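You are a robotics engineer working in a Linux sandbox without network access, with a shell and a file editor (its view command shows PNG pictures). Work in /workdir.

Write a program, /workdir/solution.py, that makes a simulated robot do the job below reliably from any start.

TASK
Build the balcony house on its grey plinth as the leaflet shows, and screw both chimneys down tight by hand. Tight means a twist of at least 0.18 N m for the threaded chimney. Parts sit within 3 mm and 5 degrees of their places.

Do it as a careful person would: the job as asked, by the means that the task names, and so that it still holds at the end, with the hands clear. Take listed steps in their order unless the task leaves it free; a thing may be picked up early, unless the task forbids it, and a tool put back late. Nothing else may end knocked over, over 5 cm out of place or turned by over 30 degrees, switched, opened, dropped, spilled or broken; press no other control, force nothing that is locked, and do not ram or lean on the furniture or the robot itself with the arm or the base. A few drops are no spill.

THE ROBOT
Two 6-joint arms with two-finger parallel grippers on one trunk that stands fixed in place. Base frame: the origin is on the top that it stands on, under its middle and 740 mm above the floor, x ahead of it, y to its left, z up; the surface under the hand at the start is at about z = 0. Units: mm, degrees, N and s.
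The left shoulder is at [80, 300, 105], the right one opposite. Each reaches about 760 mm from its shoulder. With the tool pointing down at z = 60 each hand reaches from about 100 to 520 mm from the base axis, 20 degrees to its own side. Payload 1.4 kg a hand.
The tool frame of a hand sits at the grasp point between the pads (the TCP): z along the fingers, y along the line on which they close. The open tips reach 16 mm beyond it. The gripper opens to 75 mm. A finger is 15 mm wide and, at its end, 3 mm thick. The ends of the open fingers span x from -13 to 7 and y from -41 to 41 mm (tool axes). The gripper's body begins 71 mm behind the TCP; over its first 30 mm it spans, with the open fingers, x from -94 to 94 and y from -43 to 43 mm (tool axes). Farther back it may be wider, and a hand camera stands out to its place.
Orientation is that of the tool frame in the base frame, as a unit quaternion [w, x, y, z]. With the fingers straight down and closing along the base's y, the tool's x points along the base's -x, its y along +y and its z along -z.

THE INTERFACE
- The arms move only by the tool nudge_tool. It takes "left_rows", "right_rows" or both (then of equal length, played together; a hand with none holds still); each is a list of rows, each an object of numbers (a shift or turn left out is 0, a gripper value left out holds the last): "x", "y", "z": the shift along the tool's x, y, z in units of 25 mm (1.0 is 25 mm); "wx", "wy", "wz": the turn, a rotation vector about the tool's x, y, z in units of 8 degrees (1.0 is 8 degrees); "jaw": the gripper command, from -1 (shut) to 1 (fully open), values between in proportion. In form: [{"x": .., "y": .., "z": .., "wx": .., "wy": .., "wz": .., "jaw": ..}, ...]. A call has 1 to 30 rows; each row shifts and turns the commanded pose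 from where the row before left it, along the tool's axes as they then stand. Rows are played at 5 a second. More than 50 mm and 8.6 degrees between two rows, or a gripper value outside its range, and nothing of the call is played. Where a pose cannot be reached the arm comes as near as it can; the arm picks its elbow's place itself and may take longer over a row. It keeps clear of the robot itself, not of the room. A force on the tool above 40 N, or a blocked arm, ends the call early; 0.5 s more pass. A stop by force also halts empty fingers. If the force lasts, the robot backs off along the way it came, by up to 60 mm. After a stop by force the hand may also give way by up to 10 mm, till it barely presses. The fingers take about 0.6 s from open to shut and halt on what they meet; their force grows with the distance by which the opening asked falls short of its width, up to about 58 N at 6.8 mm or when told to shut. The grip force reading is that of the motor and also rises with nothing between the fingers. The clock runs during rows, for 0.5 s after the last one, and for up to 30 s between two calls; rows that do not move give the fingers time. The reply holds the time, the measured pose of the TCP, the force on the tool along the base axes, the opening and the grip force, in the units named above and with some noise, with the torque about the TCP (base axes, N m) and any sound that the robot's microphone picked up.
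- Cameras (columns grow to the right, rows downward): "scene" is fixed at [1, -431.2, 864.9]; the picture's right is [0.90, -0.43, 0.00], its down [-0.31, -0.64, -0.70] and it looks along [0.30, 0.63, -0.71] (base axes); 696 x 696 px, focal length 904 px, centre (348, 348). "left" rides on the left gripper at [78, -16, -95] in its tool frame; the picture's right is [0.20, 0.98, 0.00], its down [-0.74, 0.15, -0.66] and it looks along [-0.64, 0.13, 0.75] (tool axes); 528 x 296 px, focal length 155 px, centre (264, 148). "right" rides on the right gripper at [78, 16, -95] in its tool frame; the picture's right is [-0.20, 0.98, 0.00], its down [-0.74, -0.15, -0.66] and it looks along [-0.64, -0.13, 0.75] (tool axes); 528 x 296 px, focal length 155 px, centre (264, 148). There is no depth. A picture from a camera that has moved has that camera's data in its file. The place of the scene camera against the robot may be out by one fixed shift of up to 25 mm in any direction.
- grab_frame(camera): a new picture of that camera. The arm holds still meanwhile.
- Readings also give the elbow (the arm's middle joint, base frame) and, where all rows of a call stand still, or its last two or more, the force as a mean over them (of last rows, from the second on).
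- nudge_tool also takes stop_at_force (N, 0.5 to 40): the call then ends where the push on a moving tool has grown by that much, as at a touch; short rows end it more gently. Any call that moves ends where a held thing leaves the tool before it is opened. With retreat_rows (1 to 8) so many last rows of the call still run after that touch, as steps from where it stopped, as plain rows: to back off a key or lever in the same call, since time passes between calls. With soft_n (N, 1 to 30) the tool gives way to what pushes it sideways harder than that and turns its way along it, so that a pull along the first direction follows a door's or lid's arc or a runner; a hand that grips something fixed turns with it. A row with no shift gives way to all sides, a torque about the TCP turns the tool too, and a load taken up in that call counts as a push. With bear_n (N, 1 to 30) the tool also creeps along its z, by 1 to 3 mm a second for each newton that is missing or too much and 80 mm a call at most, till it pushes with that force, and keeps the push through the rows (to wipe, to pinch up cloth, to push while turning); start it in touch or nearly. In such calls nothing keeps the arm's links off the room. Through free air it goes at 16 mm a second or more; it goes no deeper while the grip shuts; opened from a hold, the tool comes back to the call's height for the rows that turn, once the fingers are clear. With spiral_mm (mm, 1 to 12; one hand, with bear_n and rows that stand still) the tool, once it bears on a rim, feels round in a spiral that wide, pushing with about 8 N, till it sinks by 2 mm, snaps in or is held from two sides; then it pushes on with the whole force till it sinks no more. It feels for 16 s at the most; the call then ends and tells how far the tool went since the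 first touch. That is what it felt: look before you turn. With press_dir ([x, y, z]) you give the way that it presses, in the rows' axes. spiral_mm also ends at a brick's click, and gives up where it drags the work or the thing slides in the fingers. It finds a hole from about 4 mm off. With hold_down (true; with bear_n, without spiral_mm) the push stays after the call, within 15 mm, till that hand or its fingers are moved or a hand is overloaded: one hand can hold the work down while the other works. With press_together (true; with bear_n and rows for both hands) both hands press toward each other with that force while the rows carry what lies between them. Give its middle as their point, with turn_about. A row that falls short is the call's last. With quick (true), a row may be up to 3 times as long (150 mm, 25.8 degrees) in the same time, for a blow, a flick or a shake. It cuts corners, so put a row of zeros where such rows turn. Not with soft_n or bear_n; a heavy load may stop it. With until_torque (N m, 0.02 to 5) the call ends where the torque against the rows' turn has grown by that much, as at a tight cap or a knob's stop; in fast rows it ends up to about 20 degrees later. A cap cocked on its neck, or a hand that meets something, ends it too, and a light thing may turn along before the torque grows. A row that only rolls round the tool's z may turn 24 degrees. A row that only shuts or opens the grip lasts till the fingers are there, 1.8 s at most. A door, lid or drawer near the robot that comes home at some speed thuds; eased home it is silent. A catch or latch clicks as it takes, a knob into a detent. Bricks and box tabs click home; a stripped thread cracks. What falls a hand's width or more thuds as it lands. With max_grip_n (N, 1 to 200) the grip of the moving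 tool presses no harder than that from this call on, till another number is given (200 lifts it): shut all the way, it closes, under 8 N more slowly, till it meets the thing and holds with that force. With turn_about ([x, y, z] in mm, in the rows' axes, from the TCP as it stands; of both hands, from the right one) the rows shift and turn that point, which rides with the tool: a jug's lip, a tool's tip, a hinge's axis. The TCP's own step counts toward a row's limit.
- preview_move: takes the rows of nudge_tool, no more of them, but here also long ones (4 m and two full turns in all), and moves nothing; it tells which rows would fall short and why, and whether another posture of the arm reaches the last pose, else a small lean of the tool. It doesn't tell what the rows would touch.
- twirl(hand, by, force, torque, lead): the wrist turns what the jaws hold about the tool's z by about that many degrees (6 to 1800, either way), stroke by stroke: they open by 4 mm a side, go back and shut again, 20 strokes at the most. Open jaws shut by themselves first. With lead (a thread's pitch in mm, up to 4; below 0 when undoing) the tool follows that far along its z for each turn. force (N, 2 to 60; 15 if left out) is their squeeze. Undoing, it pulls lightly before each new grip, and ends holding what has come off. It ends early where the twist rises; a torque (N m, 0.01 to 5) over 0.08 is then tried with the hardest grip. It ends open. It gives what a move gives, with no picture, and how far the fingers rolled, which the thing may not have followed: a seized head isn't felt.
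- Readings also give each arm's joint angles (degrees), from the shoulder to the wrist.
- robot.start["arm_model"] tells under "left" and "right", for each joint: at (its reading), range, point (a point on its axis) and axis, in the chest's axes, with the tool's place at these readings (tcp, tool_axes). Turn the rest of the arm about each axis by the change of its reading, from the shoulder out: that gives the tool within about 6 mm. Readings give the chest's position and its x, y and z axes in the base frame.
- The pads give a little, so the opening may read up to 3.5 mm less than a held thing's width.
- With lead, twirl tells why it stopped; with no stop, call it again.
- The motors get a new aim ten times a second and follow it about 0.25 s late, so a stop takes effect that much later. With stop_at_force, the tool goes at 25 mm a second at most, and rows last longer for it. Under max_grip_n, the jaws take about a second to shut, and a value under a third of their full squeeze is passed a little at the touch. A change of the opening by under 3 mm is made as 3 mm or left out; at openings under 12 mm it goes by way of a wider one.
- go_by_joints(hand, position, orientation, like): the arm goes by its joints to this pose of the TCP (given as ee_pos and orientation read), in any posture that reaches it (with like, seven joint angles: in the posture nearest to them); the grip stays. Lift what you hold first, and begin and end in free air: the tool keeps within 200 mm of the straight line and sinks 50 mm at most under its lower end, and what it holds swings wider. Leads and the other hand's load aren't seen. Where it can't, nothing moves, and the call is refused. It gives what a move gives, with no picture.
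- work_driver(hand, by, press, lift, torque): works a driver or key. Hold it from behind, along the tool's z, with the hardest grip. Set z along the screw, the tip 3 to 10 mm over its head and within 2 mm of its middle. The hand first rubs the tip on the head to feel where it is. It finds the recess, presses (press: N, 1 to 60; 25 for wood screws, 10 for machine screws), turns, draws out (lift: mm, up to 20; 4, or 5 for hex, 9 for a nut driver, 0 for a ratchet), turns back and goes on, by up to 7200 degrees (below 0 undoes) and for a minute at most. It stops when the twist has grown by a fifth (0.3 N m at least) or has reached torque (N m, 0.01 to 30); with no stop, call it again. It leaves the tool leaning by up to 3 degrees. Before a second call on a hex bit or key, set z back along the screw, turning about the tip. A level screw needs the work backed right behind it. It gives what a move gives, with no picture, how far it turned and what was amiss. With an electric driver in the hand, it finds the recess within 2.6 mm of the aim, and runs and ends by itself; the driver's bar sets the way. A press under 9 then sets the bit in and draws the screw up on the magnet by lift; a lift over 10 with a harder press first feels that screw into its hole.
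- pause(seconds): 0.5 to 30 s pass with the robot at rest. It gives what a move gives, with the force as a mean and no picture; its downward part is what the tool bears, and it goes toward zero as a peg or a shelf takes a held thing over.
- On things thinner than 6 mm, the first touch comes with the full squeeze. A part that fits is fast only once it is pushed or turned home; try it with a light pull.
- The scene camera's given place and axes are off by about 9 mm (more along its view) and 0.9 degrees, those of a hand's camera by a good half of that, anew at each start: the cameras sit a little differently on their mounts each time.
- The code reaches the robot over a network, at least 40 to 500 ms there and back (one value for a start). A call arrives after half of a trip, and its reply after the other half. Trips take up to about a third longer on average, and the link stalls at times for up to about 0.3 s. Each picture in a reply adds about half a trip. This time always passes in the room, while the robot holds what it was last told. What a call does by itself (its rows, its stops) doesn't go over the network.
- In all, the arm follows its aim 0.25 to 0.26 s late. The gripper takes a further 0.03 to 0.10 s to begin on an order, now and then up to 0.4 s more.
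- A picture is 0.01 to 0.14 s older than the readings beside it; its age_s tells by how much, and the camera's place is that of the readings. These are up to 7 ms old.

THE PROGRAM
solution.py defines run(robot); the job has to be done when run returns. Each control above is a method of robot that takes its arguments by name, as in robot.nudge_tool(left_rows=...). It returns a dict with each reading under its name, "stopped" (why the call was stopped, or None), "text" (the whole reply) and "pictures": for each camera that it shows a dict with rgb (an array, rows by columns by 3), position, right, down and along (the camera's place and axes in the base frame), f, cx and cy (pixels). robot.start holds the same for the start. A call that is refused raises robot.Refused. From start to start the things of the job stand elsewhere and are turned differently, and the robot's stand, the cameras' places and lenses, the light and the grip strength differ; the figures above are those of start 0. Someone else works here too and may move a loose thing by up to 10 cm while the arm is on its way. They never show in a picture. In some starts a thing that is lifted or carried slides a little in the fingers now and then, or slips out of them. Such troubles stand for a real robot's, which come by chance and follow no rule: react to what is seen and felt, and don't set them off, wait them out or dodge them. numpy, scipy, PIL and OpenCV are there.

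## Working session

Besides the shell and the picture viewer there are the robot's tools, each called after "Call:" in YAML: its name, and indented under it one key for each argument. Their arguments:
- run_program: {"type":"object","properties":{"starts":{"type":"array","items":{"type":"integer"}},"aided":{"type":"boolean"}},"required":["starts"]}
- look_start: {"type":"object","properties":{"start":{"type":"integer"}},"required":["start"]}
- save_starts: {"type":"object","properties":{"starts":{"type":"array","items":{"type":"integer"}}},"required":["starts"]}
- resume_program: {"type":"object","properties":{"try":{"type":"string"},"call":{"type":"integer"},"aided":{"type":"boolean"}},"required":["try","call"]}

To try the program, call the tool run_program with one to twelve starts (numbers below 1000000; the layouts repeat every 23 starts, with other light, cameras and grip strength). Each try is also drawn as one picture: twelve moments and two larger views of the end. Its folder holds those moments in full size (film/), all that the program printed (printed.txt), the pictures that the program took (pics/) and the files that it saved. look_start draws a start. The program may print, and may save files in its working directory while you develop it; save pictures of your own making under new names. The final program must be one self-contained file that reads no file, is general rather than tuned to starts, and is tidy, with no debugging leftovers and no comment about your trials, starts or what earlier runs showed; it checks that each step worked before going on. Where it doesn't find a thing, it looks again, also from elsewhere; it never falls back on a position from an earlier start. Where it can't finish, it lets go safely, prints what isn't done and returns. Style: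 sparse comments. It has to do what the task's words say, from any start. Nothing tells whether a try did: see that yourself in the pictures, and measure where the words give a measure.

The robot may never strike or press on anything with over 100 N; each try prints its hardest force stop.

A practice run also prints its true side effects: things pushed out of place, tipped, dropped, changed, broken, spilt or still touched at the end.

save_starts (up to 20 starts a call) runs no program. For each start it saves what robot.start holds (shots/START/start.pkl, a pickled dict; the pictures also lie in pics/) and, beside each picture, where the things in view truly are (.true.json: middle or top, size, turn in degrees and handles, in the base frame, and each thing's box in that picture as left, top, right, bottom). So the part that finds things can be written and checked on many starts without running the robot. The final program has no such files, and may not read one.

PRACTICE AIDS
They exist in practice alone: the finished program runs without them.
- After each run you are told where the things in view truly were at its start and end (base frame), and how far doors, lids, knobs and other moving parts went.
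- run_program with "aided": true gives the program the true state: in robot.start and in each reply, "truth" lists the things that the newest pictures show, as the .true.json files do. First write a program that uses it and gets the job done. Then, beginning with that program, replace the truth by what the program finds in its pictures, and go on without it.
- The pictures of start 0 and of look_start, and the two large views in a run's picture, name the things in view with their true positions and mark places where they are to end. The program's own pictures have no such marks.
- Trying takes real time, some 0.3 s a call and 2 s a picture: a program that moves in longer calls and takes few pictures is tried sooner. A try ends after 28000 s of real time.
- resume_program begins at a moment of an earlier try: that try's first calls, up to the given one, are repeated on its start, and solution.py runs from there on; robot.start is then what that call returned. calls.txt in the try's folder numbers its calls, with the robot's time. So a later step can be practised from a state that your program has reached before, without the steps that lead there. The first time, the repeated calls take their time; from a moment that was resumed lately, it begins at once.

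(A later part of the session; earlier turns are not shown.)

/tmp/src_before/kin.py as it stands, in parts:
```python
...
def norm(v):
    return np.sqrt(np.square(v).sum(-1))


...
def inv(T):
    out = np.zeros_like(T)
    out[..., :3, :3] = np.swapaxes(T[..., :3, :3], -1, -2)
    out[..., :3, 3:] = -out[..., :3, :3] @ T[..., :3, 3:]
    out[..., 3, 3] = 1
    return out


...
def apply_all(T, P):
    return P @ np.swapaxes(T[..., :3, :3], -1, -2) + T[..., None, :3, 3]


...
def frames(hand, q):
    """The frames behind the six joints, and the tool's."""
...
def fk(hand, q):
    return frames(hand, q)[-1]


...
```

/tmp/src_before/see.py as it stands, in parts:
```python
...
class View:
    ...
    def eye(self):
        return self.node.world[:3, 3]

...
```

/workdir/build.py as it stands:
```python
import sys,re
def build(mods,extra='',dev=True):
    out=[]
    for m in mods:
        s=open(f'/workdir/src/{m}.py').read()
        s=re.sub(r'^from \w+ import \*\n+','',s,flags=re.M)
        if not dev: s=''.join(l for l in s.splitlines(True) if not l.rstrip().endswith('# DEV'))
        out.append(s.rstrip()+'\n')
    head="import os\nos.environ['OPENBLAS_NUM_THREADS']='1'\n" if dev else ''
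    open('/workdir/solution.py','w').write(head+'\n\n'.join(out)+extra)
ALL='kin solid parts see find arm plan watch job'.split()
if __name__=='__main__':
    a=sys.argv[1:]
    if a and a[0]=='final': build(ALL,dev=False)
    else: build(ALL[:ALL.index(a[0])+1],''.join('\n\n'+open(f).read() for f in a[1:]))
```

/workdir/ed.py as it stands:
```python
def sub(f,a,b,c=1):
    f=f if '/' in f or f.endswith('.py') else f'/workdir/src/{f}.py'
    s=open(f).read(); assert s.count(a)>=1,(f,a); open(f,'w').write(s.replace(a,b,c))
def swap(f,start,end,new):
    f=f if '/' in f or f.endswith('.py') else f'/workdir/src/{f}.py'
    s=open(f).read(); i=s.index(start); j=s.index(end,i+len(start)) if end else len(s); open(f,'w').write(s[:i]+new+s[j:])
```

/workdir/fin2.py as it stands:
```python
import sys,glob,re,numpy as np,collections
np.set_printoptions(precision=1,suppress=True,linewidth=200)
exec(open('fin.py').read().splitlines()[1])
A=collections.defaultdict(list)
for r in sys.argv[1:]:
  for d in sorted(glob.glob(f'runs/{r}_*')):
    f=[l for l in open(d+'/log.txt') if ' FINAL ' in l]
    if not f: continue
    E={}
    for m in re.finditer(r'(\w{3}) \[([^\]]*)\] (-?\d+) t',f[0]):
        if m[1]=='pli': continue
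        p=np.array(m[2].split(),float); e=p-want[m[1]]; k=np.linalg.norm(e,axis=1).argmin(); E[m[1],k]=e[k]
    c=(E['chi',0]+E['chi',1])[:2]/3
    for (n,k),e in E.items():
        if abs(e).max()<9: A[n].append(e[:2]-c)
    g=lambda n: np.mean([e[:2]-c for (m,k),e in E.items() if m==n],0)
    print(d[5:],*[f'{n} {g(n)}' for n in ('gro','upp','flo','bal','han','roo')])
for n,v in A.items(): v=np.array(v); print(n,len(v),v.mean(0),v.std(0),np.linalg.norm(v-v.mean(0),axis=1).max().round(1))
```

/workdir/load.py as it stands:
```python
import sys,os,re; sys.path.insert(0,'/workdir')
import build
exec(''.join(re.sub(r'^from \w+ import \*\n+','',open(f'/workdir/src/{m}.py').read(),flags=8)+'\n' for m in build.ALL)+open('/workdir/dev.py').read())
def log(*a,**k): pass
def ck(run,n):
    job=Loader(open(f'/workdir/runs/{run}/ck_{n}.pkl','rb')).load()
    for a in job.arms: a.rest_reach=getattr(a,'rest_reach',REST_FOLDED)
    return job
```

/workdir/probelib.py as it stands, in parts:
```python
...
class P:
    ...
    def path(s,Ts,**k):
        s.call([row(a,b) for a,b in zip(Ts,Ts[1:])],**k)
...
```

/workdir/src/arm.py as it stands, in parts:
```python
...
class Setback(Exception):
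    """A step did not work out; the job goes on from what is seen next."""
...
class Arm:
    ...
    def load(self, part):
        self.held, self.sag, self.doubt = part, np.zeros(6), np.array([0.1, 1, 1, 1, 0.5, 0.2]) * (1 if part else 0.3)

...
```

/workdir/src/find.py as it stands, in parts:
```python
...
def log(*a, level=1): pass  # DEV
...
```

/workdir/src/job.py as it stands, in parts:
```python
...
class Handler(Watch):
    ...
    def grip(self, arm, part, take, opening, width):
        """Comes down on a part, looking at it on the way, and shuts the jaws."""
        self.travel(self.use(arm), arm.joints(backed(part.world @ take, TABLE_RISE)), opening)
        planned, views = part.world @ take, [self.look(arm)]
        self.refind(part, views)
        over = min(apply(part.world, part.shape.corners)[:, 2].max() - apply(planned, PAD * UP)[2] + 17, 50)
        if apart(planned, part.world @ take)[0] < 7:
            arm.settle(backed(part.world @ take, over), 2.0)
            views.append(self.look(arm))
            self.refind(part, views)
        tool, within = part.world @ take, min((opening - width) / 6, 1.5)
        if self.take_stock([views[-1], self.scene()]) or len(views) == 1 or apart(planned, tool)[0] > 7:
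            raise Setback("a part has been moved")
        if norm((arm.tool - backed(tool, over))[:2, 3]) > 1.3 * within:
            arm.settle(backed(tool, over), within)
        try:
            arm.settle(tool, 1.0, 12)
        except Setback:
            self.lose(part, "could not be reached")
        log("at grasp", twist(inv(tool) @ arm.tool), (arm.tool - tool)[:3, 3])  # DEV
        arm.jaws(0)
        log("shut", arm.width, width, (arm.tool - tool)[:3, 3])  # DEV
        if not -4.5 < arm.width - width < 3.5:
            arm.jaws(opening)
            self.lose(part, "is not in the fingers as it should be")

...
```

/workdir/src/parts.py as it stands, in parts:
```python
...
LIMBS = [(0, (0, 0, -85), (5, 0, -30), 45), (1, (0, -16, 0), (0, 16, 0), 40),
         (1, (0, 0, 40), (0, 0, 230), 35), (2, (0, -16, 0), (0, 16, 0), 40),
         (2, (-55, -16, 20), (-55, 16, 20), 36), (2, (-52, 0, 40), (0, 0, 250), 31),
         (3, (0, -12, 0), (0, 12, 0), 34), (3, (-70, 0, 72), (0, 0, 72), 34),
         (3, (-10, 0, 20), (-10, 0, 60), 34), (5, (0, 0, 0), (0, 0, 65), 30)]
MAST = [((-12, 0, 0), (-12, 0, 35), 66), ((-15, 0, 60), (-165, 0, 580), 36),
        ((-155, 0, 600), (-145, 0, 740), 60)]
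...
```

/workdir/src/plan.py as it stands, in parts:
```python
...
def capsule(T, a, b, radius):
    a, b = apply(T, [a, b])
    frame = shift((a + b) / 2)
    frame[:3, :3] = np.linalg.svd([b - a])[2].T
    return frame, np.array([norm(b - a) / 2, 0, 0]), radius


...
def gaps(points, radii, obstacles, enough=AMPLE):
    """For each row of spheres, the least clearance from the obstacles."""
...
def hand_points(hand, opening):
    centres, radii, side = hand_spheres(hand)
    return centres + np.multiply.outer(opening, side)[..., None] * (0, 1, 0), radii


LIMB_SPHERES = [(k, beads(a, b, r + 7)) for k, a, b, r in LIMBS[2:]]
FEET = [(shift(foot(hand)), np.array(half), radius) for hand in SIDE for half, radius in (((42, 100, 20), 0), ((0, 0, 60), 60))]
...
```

```bash
cd /workdir && cat > t17.py <<'E'
import glob,re,pickle,numpy as np,os
rows=[]
for f in sorted(glob.glob('runs/03[3-8]*/log.txt')+glob.glob('runs/042*/log.txt')):
    run=f.split('/')[1]
    if not os.path.exists(f'runs/{run}/moves.pkl'): continue
    M=pickle.load(open(f'runs/{run}/moves.pkl','rb')); ns=np.array([m[0] for m in M]); prev=''
    for l in open(f):
        if l.startswith(' '): continue
        if ' refind ' in l and ' LEG ' in prev:
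            n=int(l[1:].split()[0]); m=M[np.searchsorted(ns,n,'right')-1]
            g=re.findall(r'\[([^\[\]]*)\]',l); d=np.array(g[1].split(),float); mer=max(map(float,g[2].split()))
            rows.append((m[4][1],m[4][2],np.linalg.norm(d[:2]),mer,run[4:],l.split('refind ')[1].split(' [')[0],m[1],m[4][0]))
        prev=l
a=np.array([r[:4] for r in rows])
for lo,hi in ((-50,0),(0,20),(20,35),(35,42),(42,48),(48,54),(54,90)):
    k=(a[:,0]>=lo)&(a[:,0]<hi); print(lo,hi,k.sum(),'shift pct',np.percentile(a[k,2],(50,90)).round(1),'merit pct',np.percentile(a[k,3],(5,25,50)).round(2))
for r in rows:
    if r[0]>44 and (r[3]<0.6 or r[2]>4): print(np.round(r[:4],2),r[4:7],round(r[7]))
E
python t17.py; grep -n "def model" -A22 src/arm.py | grep -v DEV; grep -n "ERROR_MEAN\|ERROR_SPREAD" src/kin.py src/arm.py | head -4 | cut -c1-220; grep -n "def true_links" -A25 src/kin.py
```

```text
-50 0 411 shift pct [0.7 1.5] merit pct [0.72 0.79 0.83]
0 20 226 shift pct [0.8 2.6] merit pct [0.72 0.79 0.83]
20 35 201 shift pct [0.8 2.2] merit pct [0.7  0.78 0.82]
35 42 72 shift pct [0.7 3. ] merit pct [0.72 0.78 0.82]
42 48 32 shift pct [0.8 2.2] merit pct [0.71 0.78 0.82]
48 54 16 shift pct [1.  1.9] merit pct [0.74 0.79 0.84]
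54 90 16 shift pct [ 7.5 15.5] merit pct [0.4  0.45 0.48]
[54.88 36.16  5.67  0.62] ('start141', 'roof', 'right') 52
[58.13 29.79  7.47  0.42] ('start164', 'roof', 'right') 51
[56.85 32.53  7.59  0.49] ('start164', 'roof', 'right') 51
[56.3  34.65  6.71  0.59] ('start164', 'roof', 'right') 51
[55.68 35.11 11.25  0.45] ('start187', 'roof', 'right') 51
[57.36 33.28  9.5   0.35] ('start187', 'roof', 'right') 51
[55.61 34.87  8.    0.47] ('start187', 'roof', 'right') 52
[56.61 32.97 13.87  0.42] ('start187', 'roof', 'right') 51
[56.86 32.04 15.67  0.45] ('start187', 'roof', 'right') 51
[57.86 31.1  19.08  0.48] ('start187', 'roof', 'right') 51
[57.14 31.52 15.34  0.44] ('start187', 'roof', 'right') 51
34:    def model(self, q, swing=0.0, error=None):
35-        e = self.error if error is None else error
36-        q = q + e[:6] + e[6:12] * gravity_moments(self.hand, q)
37-        q[..., 0] -= e[24] * swing
38-        return self.stand(e) @ np.array(frames(self.hand, q))
39-
40-    def stand(self, error):
41-        return shift(self.foot) @ untwist(error[18:24]) @ shift(-self.foot)
42-
43-    def mount(self, error=None):
44-        return self.given_mount @ untwist((self.error if error is None else error)[12:18])
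45-
46-    def joints(self, T):
47-        q = ik(self.hand, inv(self.stand(self.error)) @ T) - self.error[:6]
48-        q[..., 0] += self.error[24] * self.swing
49-        return q - self.error[6:12] * gravity_moments(self.hand, q)
50-
51-    @property
52-    def tool(self):
53-        return self.node.T
54-
55-    def bodies(self):
56-        links = self.model(self.q)
src/arm.py:6:ERROR_MEAN = np.r_[np.zeros(6), 0, 0.04, 0.05, 0.3, 0.85, 0, np.zeros(6), 0, 0, 0, 0, -1, 0, 0.15]
src/arm.py:7:ERROR_SPREAD = np.r_[1, 1, 1, 2.5, 2.5, 2.5, 0.01, 0.03, 0.07, 0.12, 0.3, 0.01,
src/arm.py:27:        self.error, self.node = ERROR_MEAN.copy(), Node(np.eye(4))
src/arm.py:28:        self.expected, self.certainty = ERROR_MEAN.copy(), np.diag(ERROR_SPREAD ** -2)
```

```bash
cd /workdir && python - <<'E'
from ed import *
sub('job','''            raise Setback("a part has been moved")
''','''            arm.balks += [arm.q] * min(self.setbacks, 2)
            raise Setback("a part has been moved")
''')
E
cat > t15.py <<'E'
exec(open('/workdir/load.py').read())
import glob
job=ck('038_start142',715)
def feats(arm,q,w=36.):
    links=np.array(frames(arm.hand,q)); pts,r=hand_points(arm.hand,w); P=apply_all(links[-1],pts)
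    groups={'fing':(P[:,pts[:,2]>-70],r[pts[:,2]>-70]),'plate':(P[:,(pts[:,2]<-70)&(pts[:,0]<0)],21.),'cam':(P[:,pts[:,0]>70],25.)}
    for k in (3,5): S=np.concatenate([s for j,s in LIMB_SPHERES if j==k]); groups['L%d'%k]=(apply_all(links[k],S[:,:3]),S[:,3])
    out={}
    for g,(P,r) in groups.items():
        out[g+'-box']=gaps(P,r,FEET[::2],90); out[g+'-col']=gaps(P,r,FEET[1::2],90); out[g+'-mast']=gaps(P,r,[capsule(np.eye(4),*c) for c in MAST],90)
        out[g+'-upper']=gaps(apply_all(inv(links[1]),P),r,[capsule(np.eye(4),*c[1:]) for c in LIMBS[1:3]],90)
    return out
ok={'left':[],'right':[]}; bad=[]
for f in sorted(glob.glob('runs/0[34]*/log.txt')):
    run=f.split('/')[1]; L=[l for l in open(f) if "meet the robot" in l]
    if not os.path.exists(f'runs/{run}/moves.pkl'): continue
    M={m[0]:m for m in pickle.load(open(f'runs/{run}/moves.pkl','rb'))}
    for l in L:
        n=int(l[1:].split()[0]); m=M.pop(n,None)
        if m is not None: bad.append((run,n,m))
    for m in M.values(): ok[m[1]].append(m[4])
F=[feats(a,np.array(ok[a.hand])) for a in job.arms]; F={k:np.r_[F[0][k],F[1][k]] for k in F[0]}
for run,n,m in bad:
    arm=[a for a in job.arms if a.hand==m[1]][0]; q=m[4]; T=fk(arm.hand,q); f=feats(arm,q[None])
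    r=sorted(((F[k]<=v[0]).sum(),k,round(v[0]),round(F[k].min())) for k,v in f.items())[:3]
    print(run,m[1],q.round(),T[:3,3].round(),T[:3,2].round(2),r)
print(len(F['cam-box']))
E
timeout 500 python t15.py
```

```text
030_start77 left [-58.  -3. 126.  84.  88.  30.] [137. 370.  90.] [-0.22 -0.41 -0.88] [(72, 'fing-upper', 22, 8), (82, 'fing-col', 23, -8), (255, 'fing-box', 59, 1)]
038_start142 right [ 76. -34. 156.  27. 116.  33.] [ 160. -115.   28.] [ 0.54  0.35 -0.76] [(31, 'cam-box', 21, 15), (89, 'cam-col', 38, 17), (128, 'plate-box', 70, 33)]
042_start190 left [-81. -35. 148.  49.  37. -69.] [192. 446.  77.] [ 0.82  0.05 -0.58] [(28, 'cam-col', 34, 17), (49, 'cam-box', 30, 15), (165, 'cam-upper', 35, 17)]
36601
```

```bash
cd /workdir && python build.py job dev.py; echo "042_start187 459" > resume.txt; echo '{"clock":4000,"steps":12}' > cfg.json; python lfmove.py 042; python fin2.py 042 2>&1 | cut -c1-140 | tail -13
```

```text
042 177:0.1(165)/0.2(73) 179:0.1(256) 180:0.2(211)/0.1(116) 181:0.2(280) 182:0.1(285)/1.6(8) 183:0.1(241) 184:0.2(276) 186:0.2(405) 187:0.2(277) 188:0.1(284)/0.1(158) 189:0.2(332) 190:0.3(179)/0.1(48)
042_start186 gro [ 0.  -1.4] upp [-0.2  0.8] flo [-0.1  0.2] bal [-0.9 -0. ] han [-0.9 -0. ] roo [-0.2  0.5]
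042_start188 gro [0.1 1. ] upp [-0.1 -0.4] flo [0.2 1. ] bal [ 0.4 -0. ] han [-0.2 -0.1] roo [-0.1 -0.7]
042_start189 gro [0.6 0.5] upp [-0.8  0.2] flo [-1.1 -0.1] bal [-1.4 -0.2] han [-1.2  0.5] roo [-0.8 -0.1]
042_start190 gro [0.1 0.8] upp [-1.3  0.6] flo [ 0.2 -0.6] bal [-0.  -0.9] han [ 0.6 -1.7] roo [-1.3  0.3]
gro 11 [0.2 0.3] [0.4 0.7] 1.7
flo 11 [-0.2  0. ] [0.6 0.6] 1.3
upp 11 [-0.1 -0.1] [0.7 0.7] 1.7
roo 11 [ 0.  -0.1] [0.7 0.7] 1.5
doo 11 [0.2 0.3] [0.7 0.9] 1.9
shu 22 [-0.1 -0.4] [0.8 0.8] 2.3
bal 44 [-0.6 -0.1] [0.7 0.8] 2.1
han 11 [-0.5 -0.3] [0.9 0.7] 2.1
chi 22 [-0. -0.] [0.2 0.3] 0.8
```

Call:
resume_program:
  try: "042_start187"
  call: 459
  aided: true

```text
start 187: the program ran to its end; ended at 808 s after 89 calls; force stops 0; side effects: none; picture: runs/043_start187/film.png
truly, at the start (base frame, mm): house plinth middle [365.0, -190.0, 106.0], turned 2.0 degrees; ground storey middle [171.0, 199.0, 35.0], turned 72.0 degrees; balcony floor middle [268.0, 33.0, 9.0], turned 18.0 degrees; upper storey middle [479.0, 11.0, 36.0], turned -97.0 degrees; tiled roof middle [373.0, 252.0, 18.0], turned -73.0 degrees; house door middle [430.0, -405.0, 38.0], turned -90.0 degrees; balcony shutter middle [430.0, -347.0, 38.0], turned -90.0 degrees; balcony shutter middle [430.0, -463.0, 38.0], turned -90.0 degrees; baluster middle [299.0, -288.0, 20.0], turned -50.0 degrees; baluster middle [314.0, -343.0, 20.0], turned 97.0 degrees; baluster middle [509.0, -256.0, 20.0], turned 107.0 degrees; baluster middle [534.0, -494.0, 20.0], turned 97.0 degrees; handrail middle [418.0, -13.0, 6.0], turned -90.0 degrees; threaded chimney middle [170.0, -194.0, 15.0], turned -61.0 degrees; threaded chimney middle [221.0, -168.0, 15.0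], turned -138.0 degrees; lacquer tin middle [490.0, 345.0, 31.0], turned -90.0 degrees
truly, at the end (base frame, mm): house plinth middle [382.0, -176.0, 106.0], turned -11.0 degrees; ground storey middle [387.0, -149.0, 55.0], turned -11.0 degrees; balcony floor middle [382.0, -172.0, 99.0], turned -11.0 degrees; upper storey middle [388.0, -150.0, 133.0], turned -10.0 degrees; tiled roof middle [388.0, -149.0, 187.0], turned -11.0 degrees; balcony shutter middle [356.0, -158.0, 134.0], turned -10.0 degrees; balcony shutter middle [415.0, -169.0, 134.0], turned -10.0 degrees; baluster middle [321.0, -198.0, 118.0], turned -116.0 degrees; baluster middle [357.0, -205.0, 118.0], turned -40.0 degrees; baluster middle [392.0, -212.0, 118.0], turned 109.0 degrees; baluster middle [428.0, -218.0, 118.0], turned 122.0 degrees; handrail middle [375.0, -208.0, 136.0], turned 169.0 degrees; threaded chimney middle [170.0, -194.0, 15.0], turned -61.0 degrees; threaded chimney middle [221.0, -168.0, 15.0], turned -138.0 degrees; leaflet middle [639.0, -200.0, 133.0], turned -90.0 degrees
Setback: a part has been moved
Setback: a part has been moved
Setback: a part has been moved
Setback: a part has been moved
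```

```bash
cd /workdir && echo '{"clock":4000}' > cfg.json; grep -n "Setback(\|self.lose(" src/*.py | grep -v "class " | sed 's/  */ /g' | cut -c1-150; sed -n '/def look_over/,$p' src/job.py | grep -v DEV; cat runs/03[1-9]*/printed.txt runs/04[12]*/printed.txt | grep Setback | sed -E 's/(ground storey|upper storey|floor|roof|baluster|chimney|shutter|door|handrail)/X/' | sort | uniq -c | sort -rn
```

```text
src/arm.py:88: raise Setback(f"the {self.held.name} slipped out of the fingers")
src/arm.py:119: raise Setback(f"the {self.hand} arm " + (f"was stopped: {self.stop}" if self.stop else "fell short of its aim"))
src/job.py:17: raise Setback(f"the {part.name} {why}")
src/job.py:36: self.lose(part, "is not where it was")
src/job.py:51: raise Setback("a part has been moved")
src/job.py:57: self.lose(part, "could not be reached")
src/job.py:63: self.lose(part, "is not in the fingers as it should be")
src/job.py:79: raise Setback(f"the {arm.held.name} slipped out of the fingers")
src/job.py:112: raise Setback(f"the {part.name} does not sit in the fingers as it should")
src/job.py:133: raise Setback(f"the {arm.held.name} has slid in the fingers, or its place has moved")
src/job.py:156: raise Setback(f"something is under the {part.name}")
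src/job.py:174: raise Setback(f"found no place to put the {part.name} down")
src/job.py:200: self.lose(part, "lay where it could not be gripped")
src/job.py:249: raise Setback(f"the {part.name} would not go in")
src/job.py:295: self.lose(part, "is not in its place")
src/job.py:336: raise Setback("there is no room to turn the chimney")
src/job.py:349: raise Setback("the chimney is not between the fingers")
src/job.py:372: self.lose(part, "has come off its rod")
src/job.py:375: raise Setback("the chimney binds before it is down")
src/job.py:378: raise Setback("the chimney does not come tight")
src/job.py:441: raise Setback(f"the {step.name} is not to be found")
src/plan.py:409: raise Setback(f"no free way for the {arm.hand} arm")
src/plan.py:459: raise Stuck(part) if pose is part.T else Setback(f"neither hand can get at the place of the {part.name}")
src/plan.py:574: raise Setback("found no way to turn the plinth")
src/watch.py:162: raise Setback("the kit is not in sight")
src/watch.py:198: raise Setback("the house is not to be seen in its place")
src/watch.py:324: raise Setback("the plinth or its leaflet is not in sight")
src/watch.py:336: raise Setback("the pictures do not agree with one another")
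    def look_over(self):
        """Sees from the front that the fitted parts are still in their places."""
        arm, front = self.use(self.builder()), apply(self.plinth.world, (0, -50, 110))
        postures, ways = self.lookouts(arm, front, 330)
        sight = unit(apply_all(inv(arm.model(postures)[-1] @ arm.mount()), front[None])[:, 0])
        self.travel(arm, postures[(ways @ self.plinth.world[:3, 1] + abs(sight[:, 1] + 0.45)).argmin()], FULLY_OPEN)
        views = [self.look(arm), self.scene()]
        self.refind_house(views)
        outlines = align(views, self.house(), [view.node for view in views], self.parts, FINE[2:])
        for step, leg in self.fitted.items():
            merit = rate(leg.part, outlines, views, self.parts, 0.5)
            if merit is not None and merit < 0.12:
                self.amiss.add(step)

    def finish(self):
        actions = [self.clear_hands, self.clear_hands, self.put_straight_down if self.undone() else self.look_over]
        for action in actions + [functools.partial(self.park, arm) for arm in self.arms]:
                action()
        left = [f"{step.name} not quite home" for step in self.amiss] + [
            f"{step.name} not {'tight' if step in self.fitted else 'fitted'}" for step in self.undone()]
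        print("Not done: " + ", ".join(left) if left else "The house is built and both chimneys are tight.")


def rest_height(step):
    return THREAD_START if step.name == "chimney" else 0.0


def is_tight(twists):
    """Tight by two readings in a row, or by a lasting lower one when the house turns along."""
    return sum(twists[-2:]) > 2 * TIGHT or len(twists) > 4 and min(twists[-5:]) > 0.22


def run(robot):
    cv2.setNumThreads(1)
    job = Job(robot)
    job.build()
    job.finish()
     31 Setback: a part has been moved
     22 Setback: the X is not where it was
     20 Setback: the X slipped out of the fingers
     17 Setback: the right arm fell short of its aim
     17 Setback: the left arm fell short of its aim
     12 Setback: the X would not go in
     12 Setback: the X is hemmed in
      9 Setback: the X could not be reached
      8 Setback: the X lay where it could not be gripped
      7 Setback: the X is not to be found
      6 Setback: the house is not to be seen in its place
      6 Setback: neither hand can get at the X, even to push it
      3 Setback: the X has slid in the fingers, or its place has moved
      3 Setback: the X does not sit in the fingers as it should
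      2 Setback: the X is not in its place
      1 Setback: the right arm was stopped: stopped in row 2 (right hand): the force on the tool passed its limit at 47 N (the readings are from after the stop); the commanded pose is now the measured one
      1 Setback: the plinth is not where it was
      1 Setback: division by zero
```

```bash
cd /workdir && python build.py job dev.py; cat cfg.json
```

```text
{"clock":4000}
```

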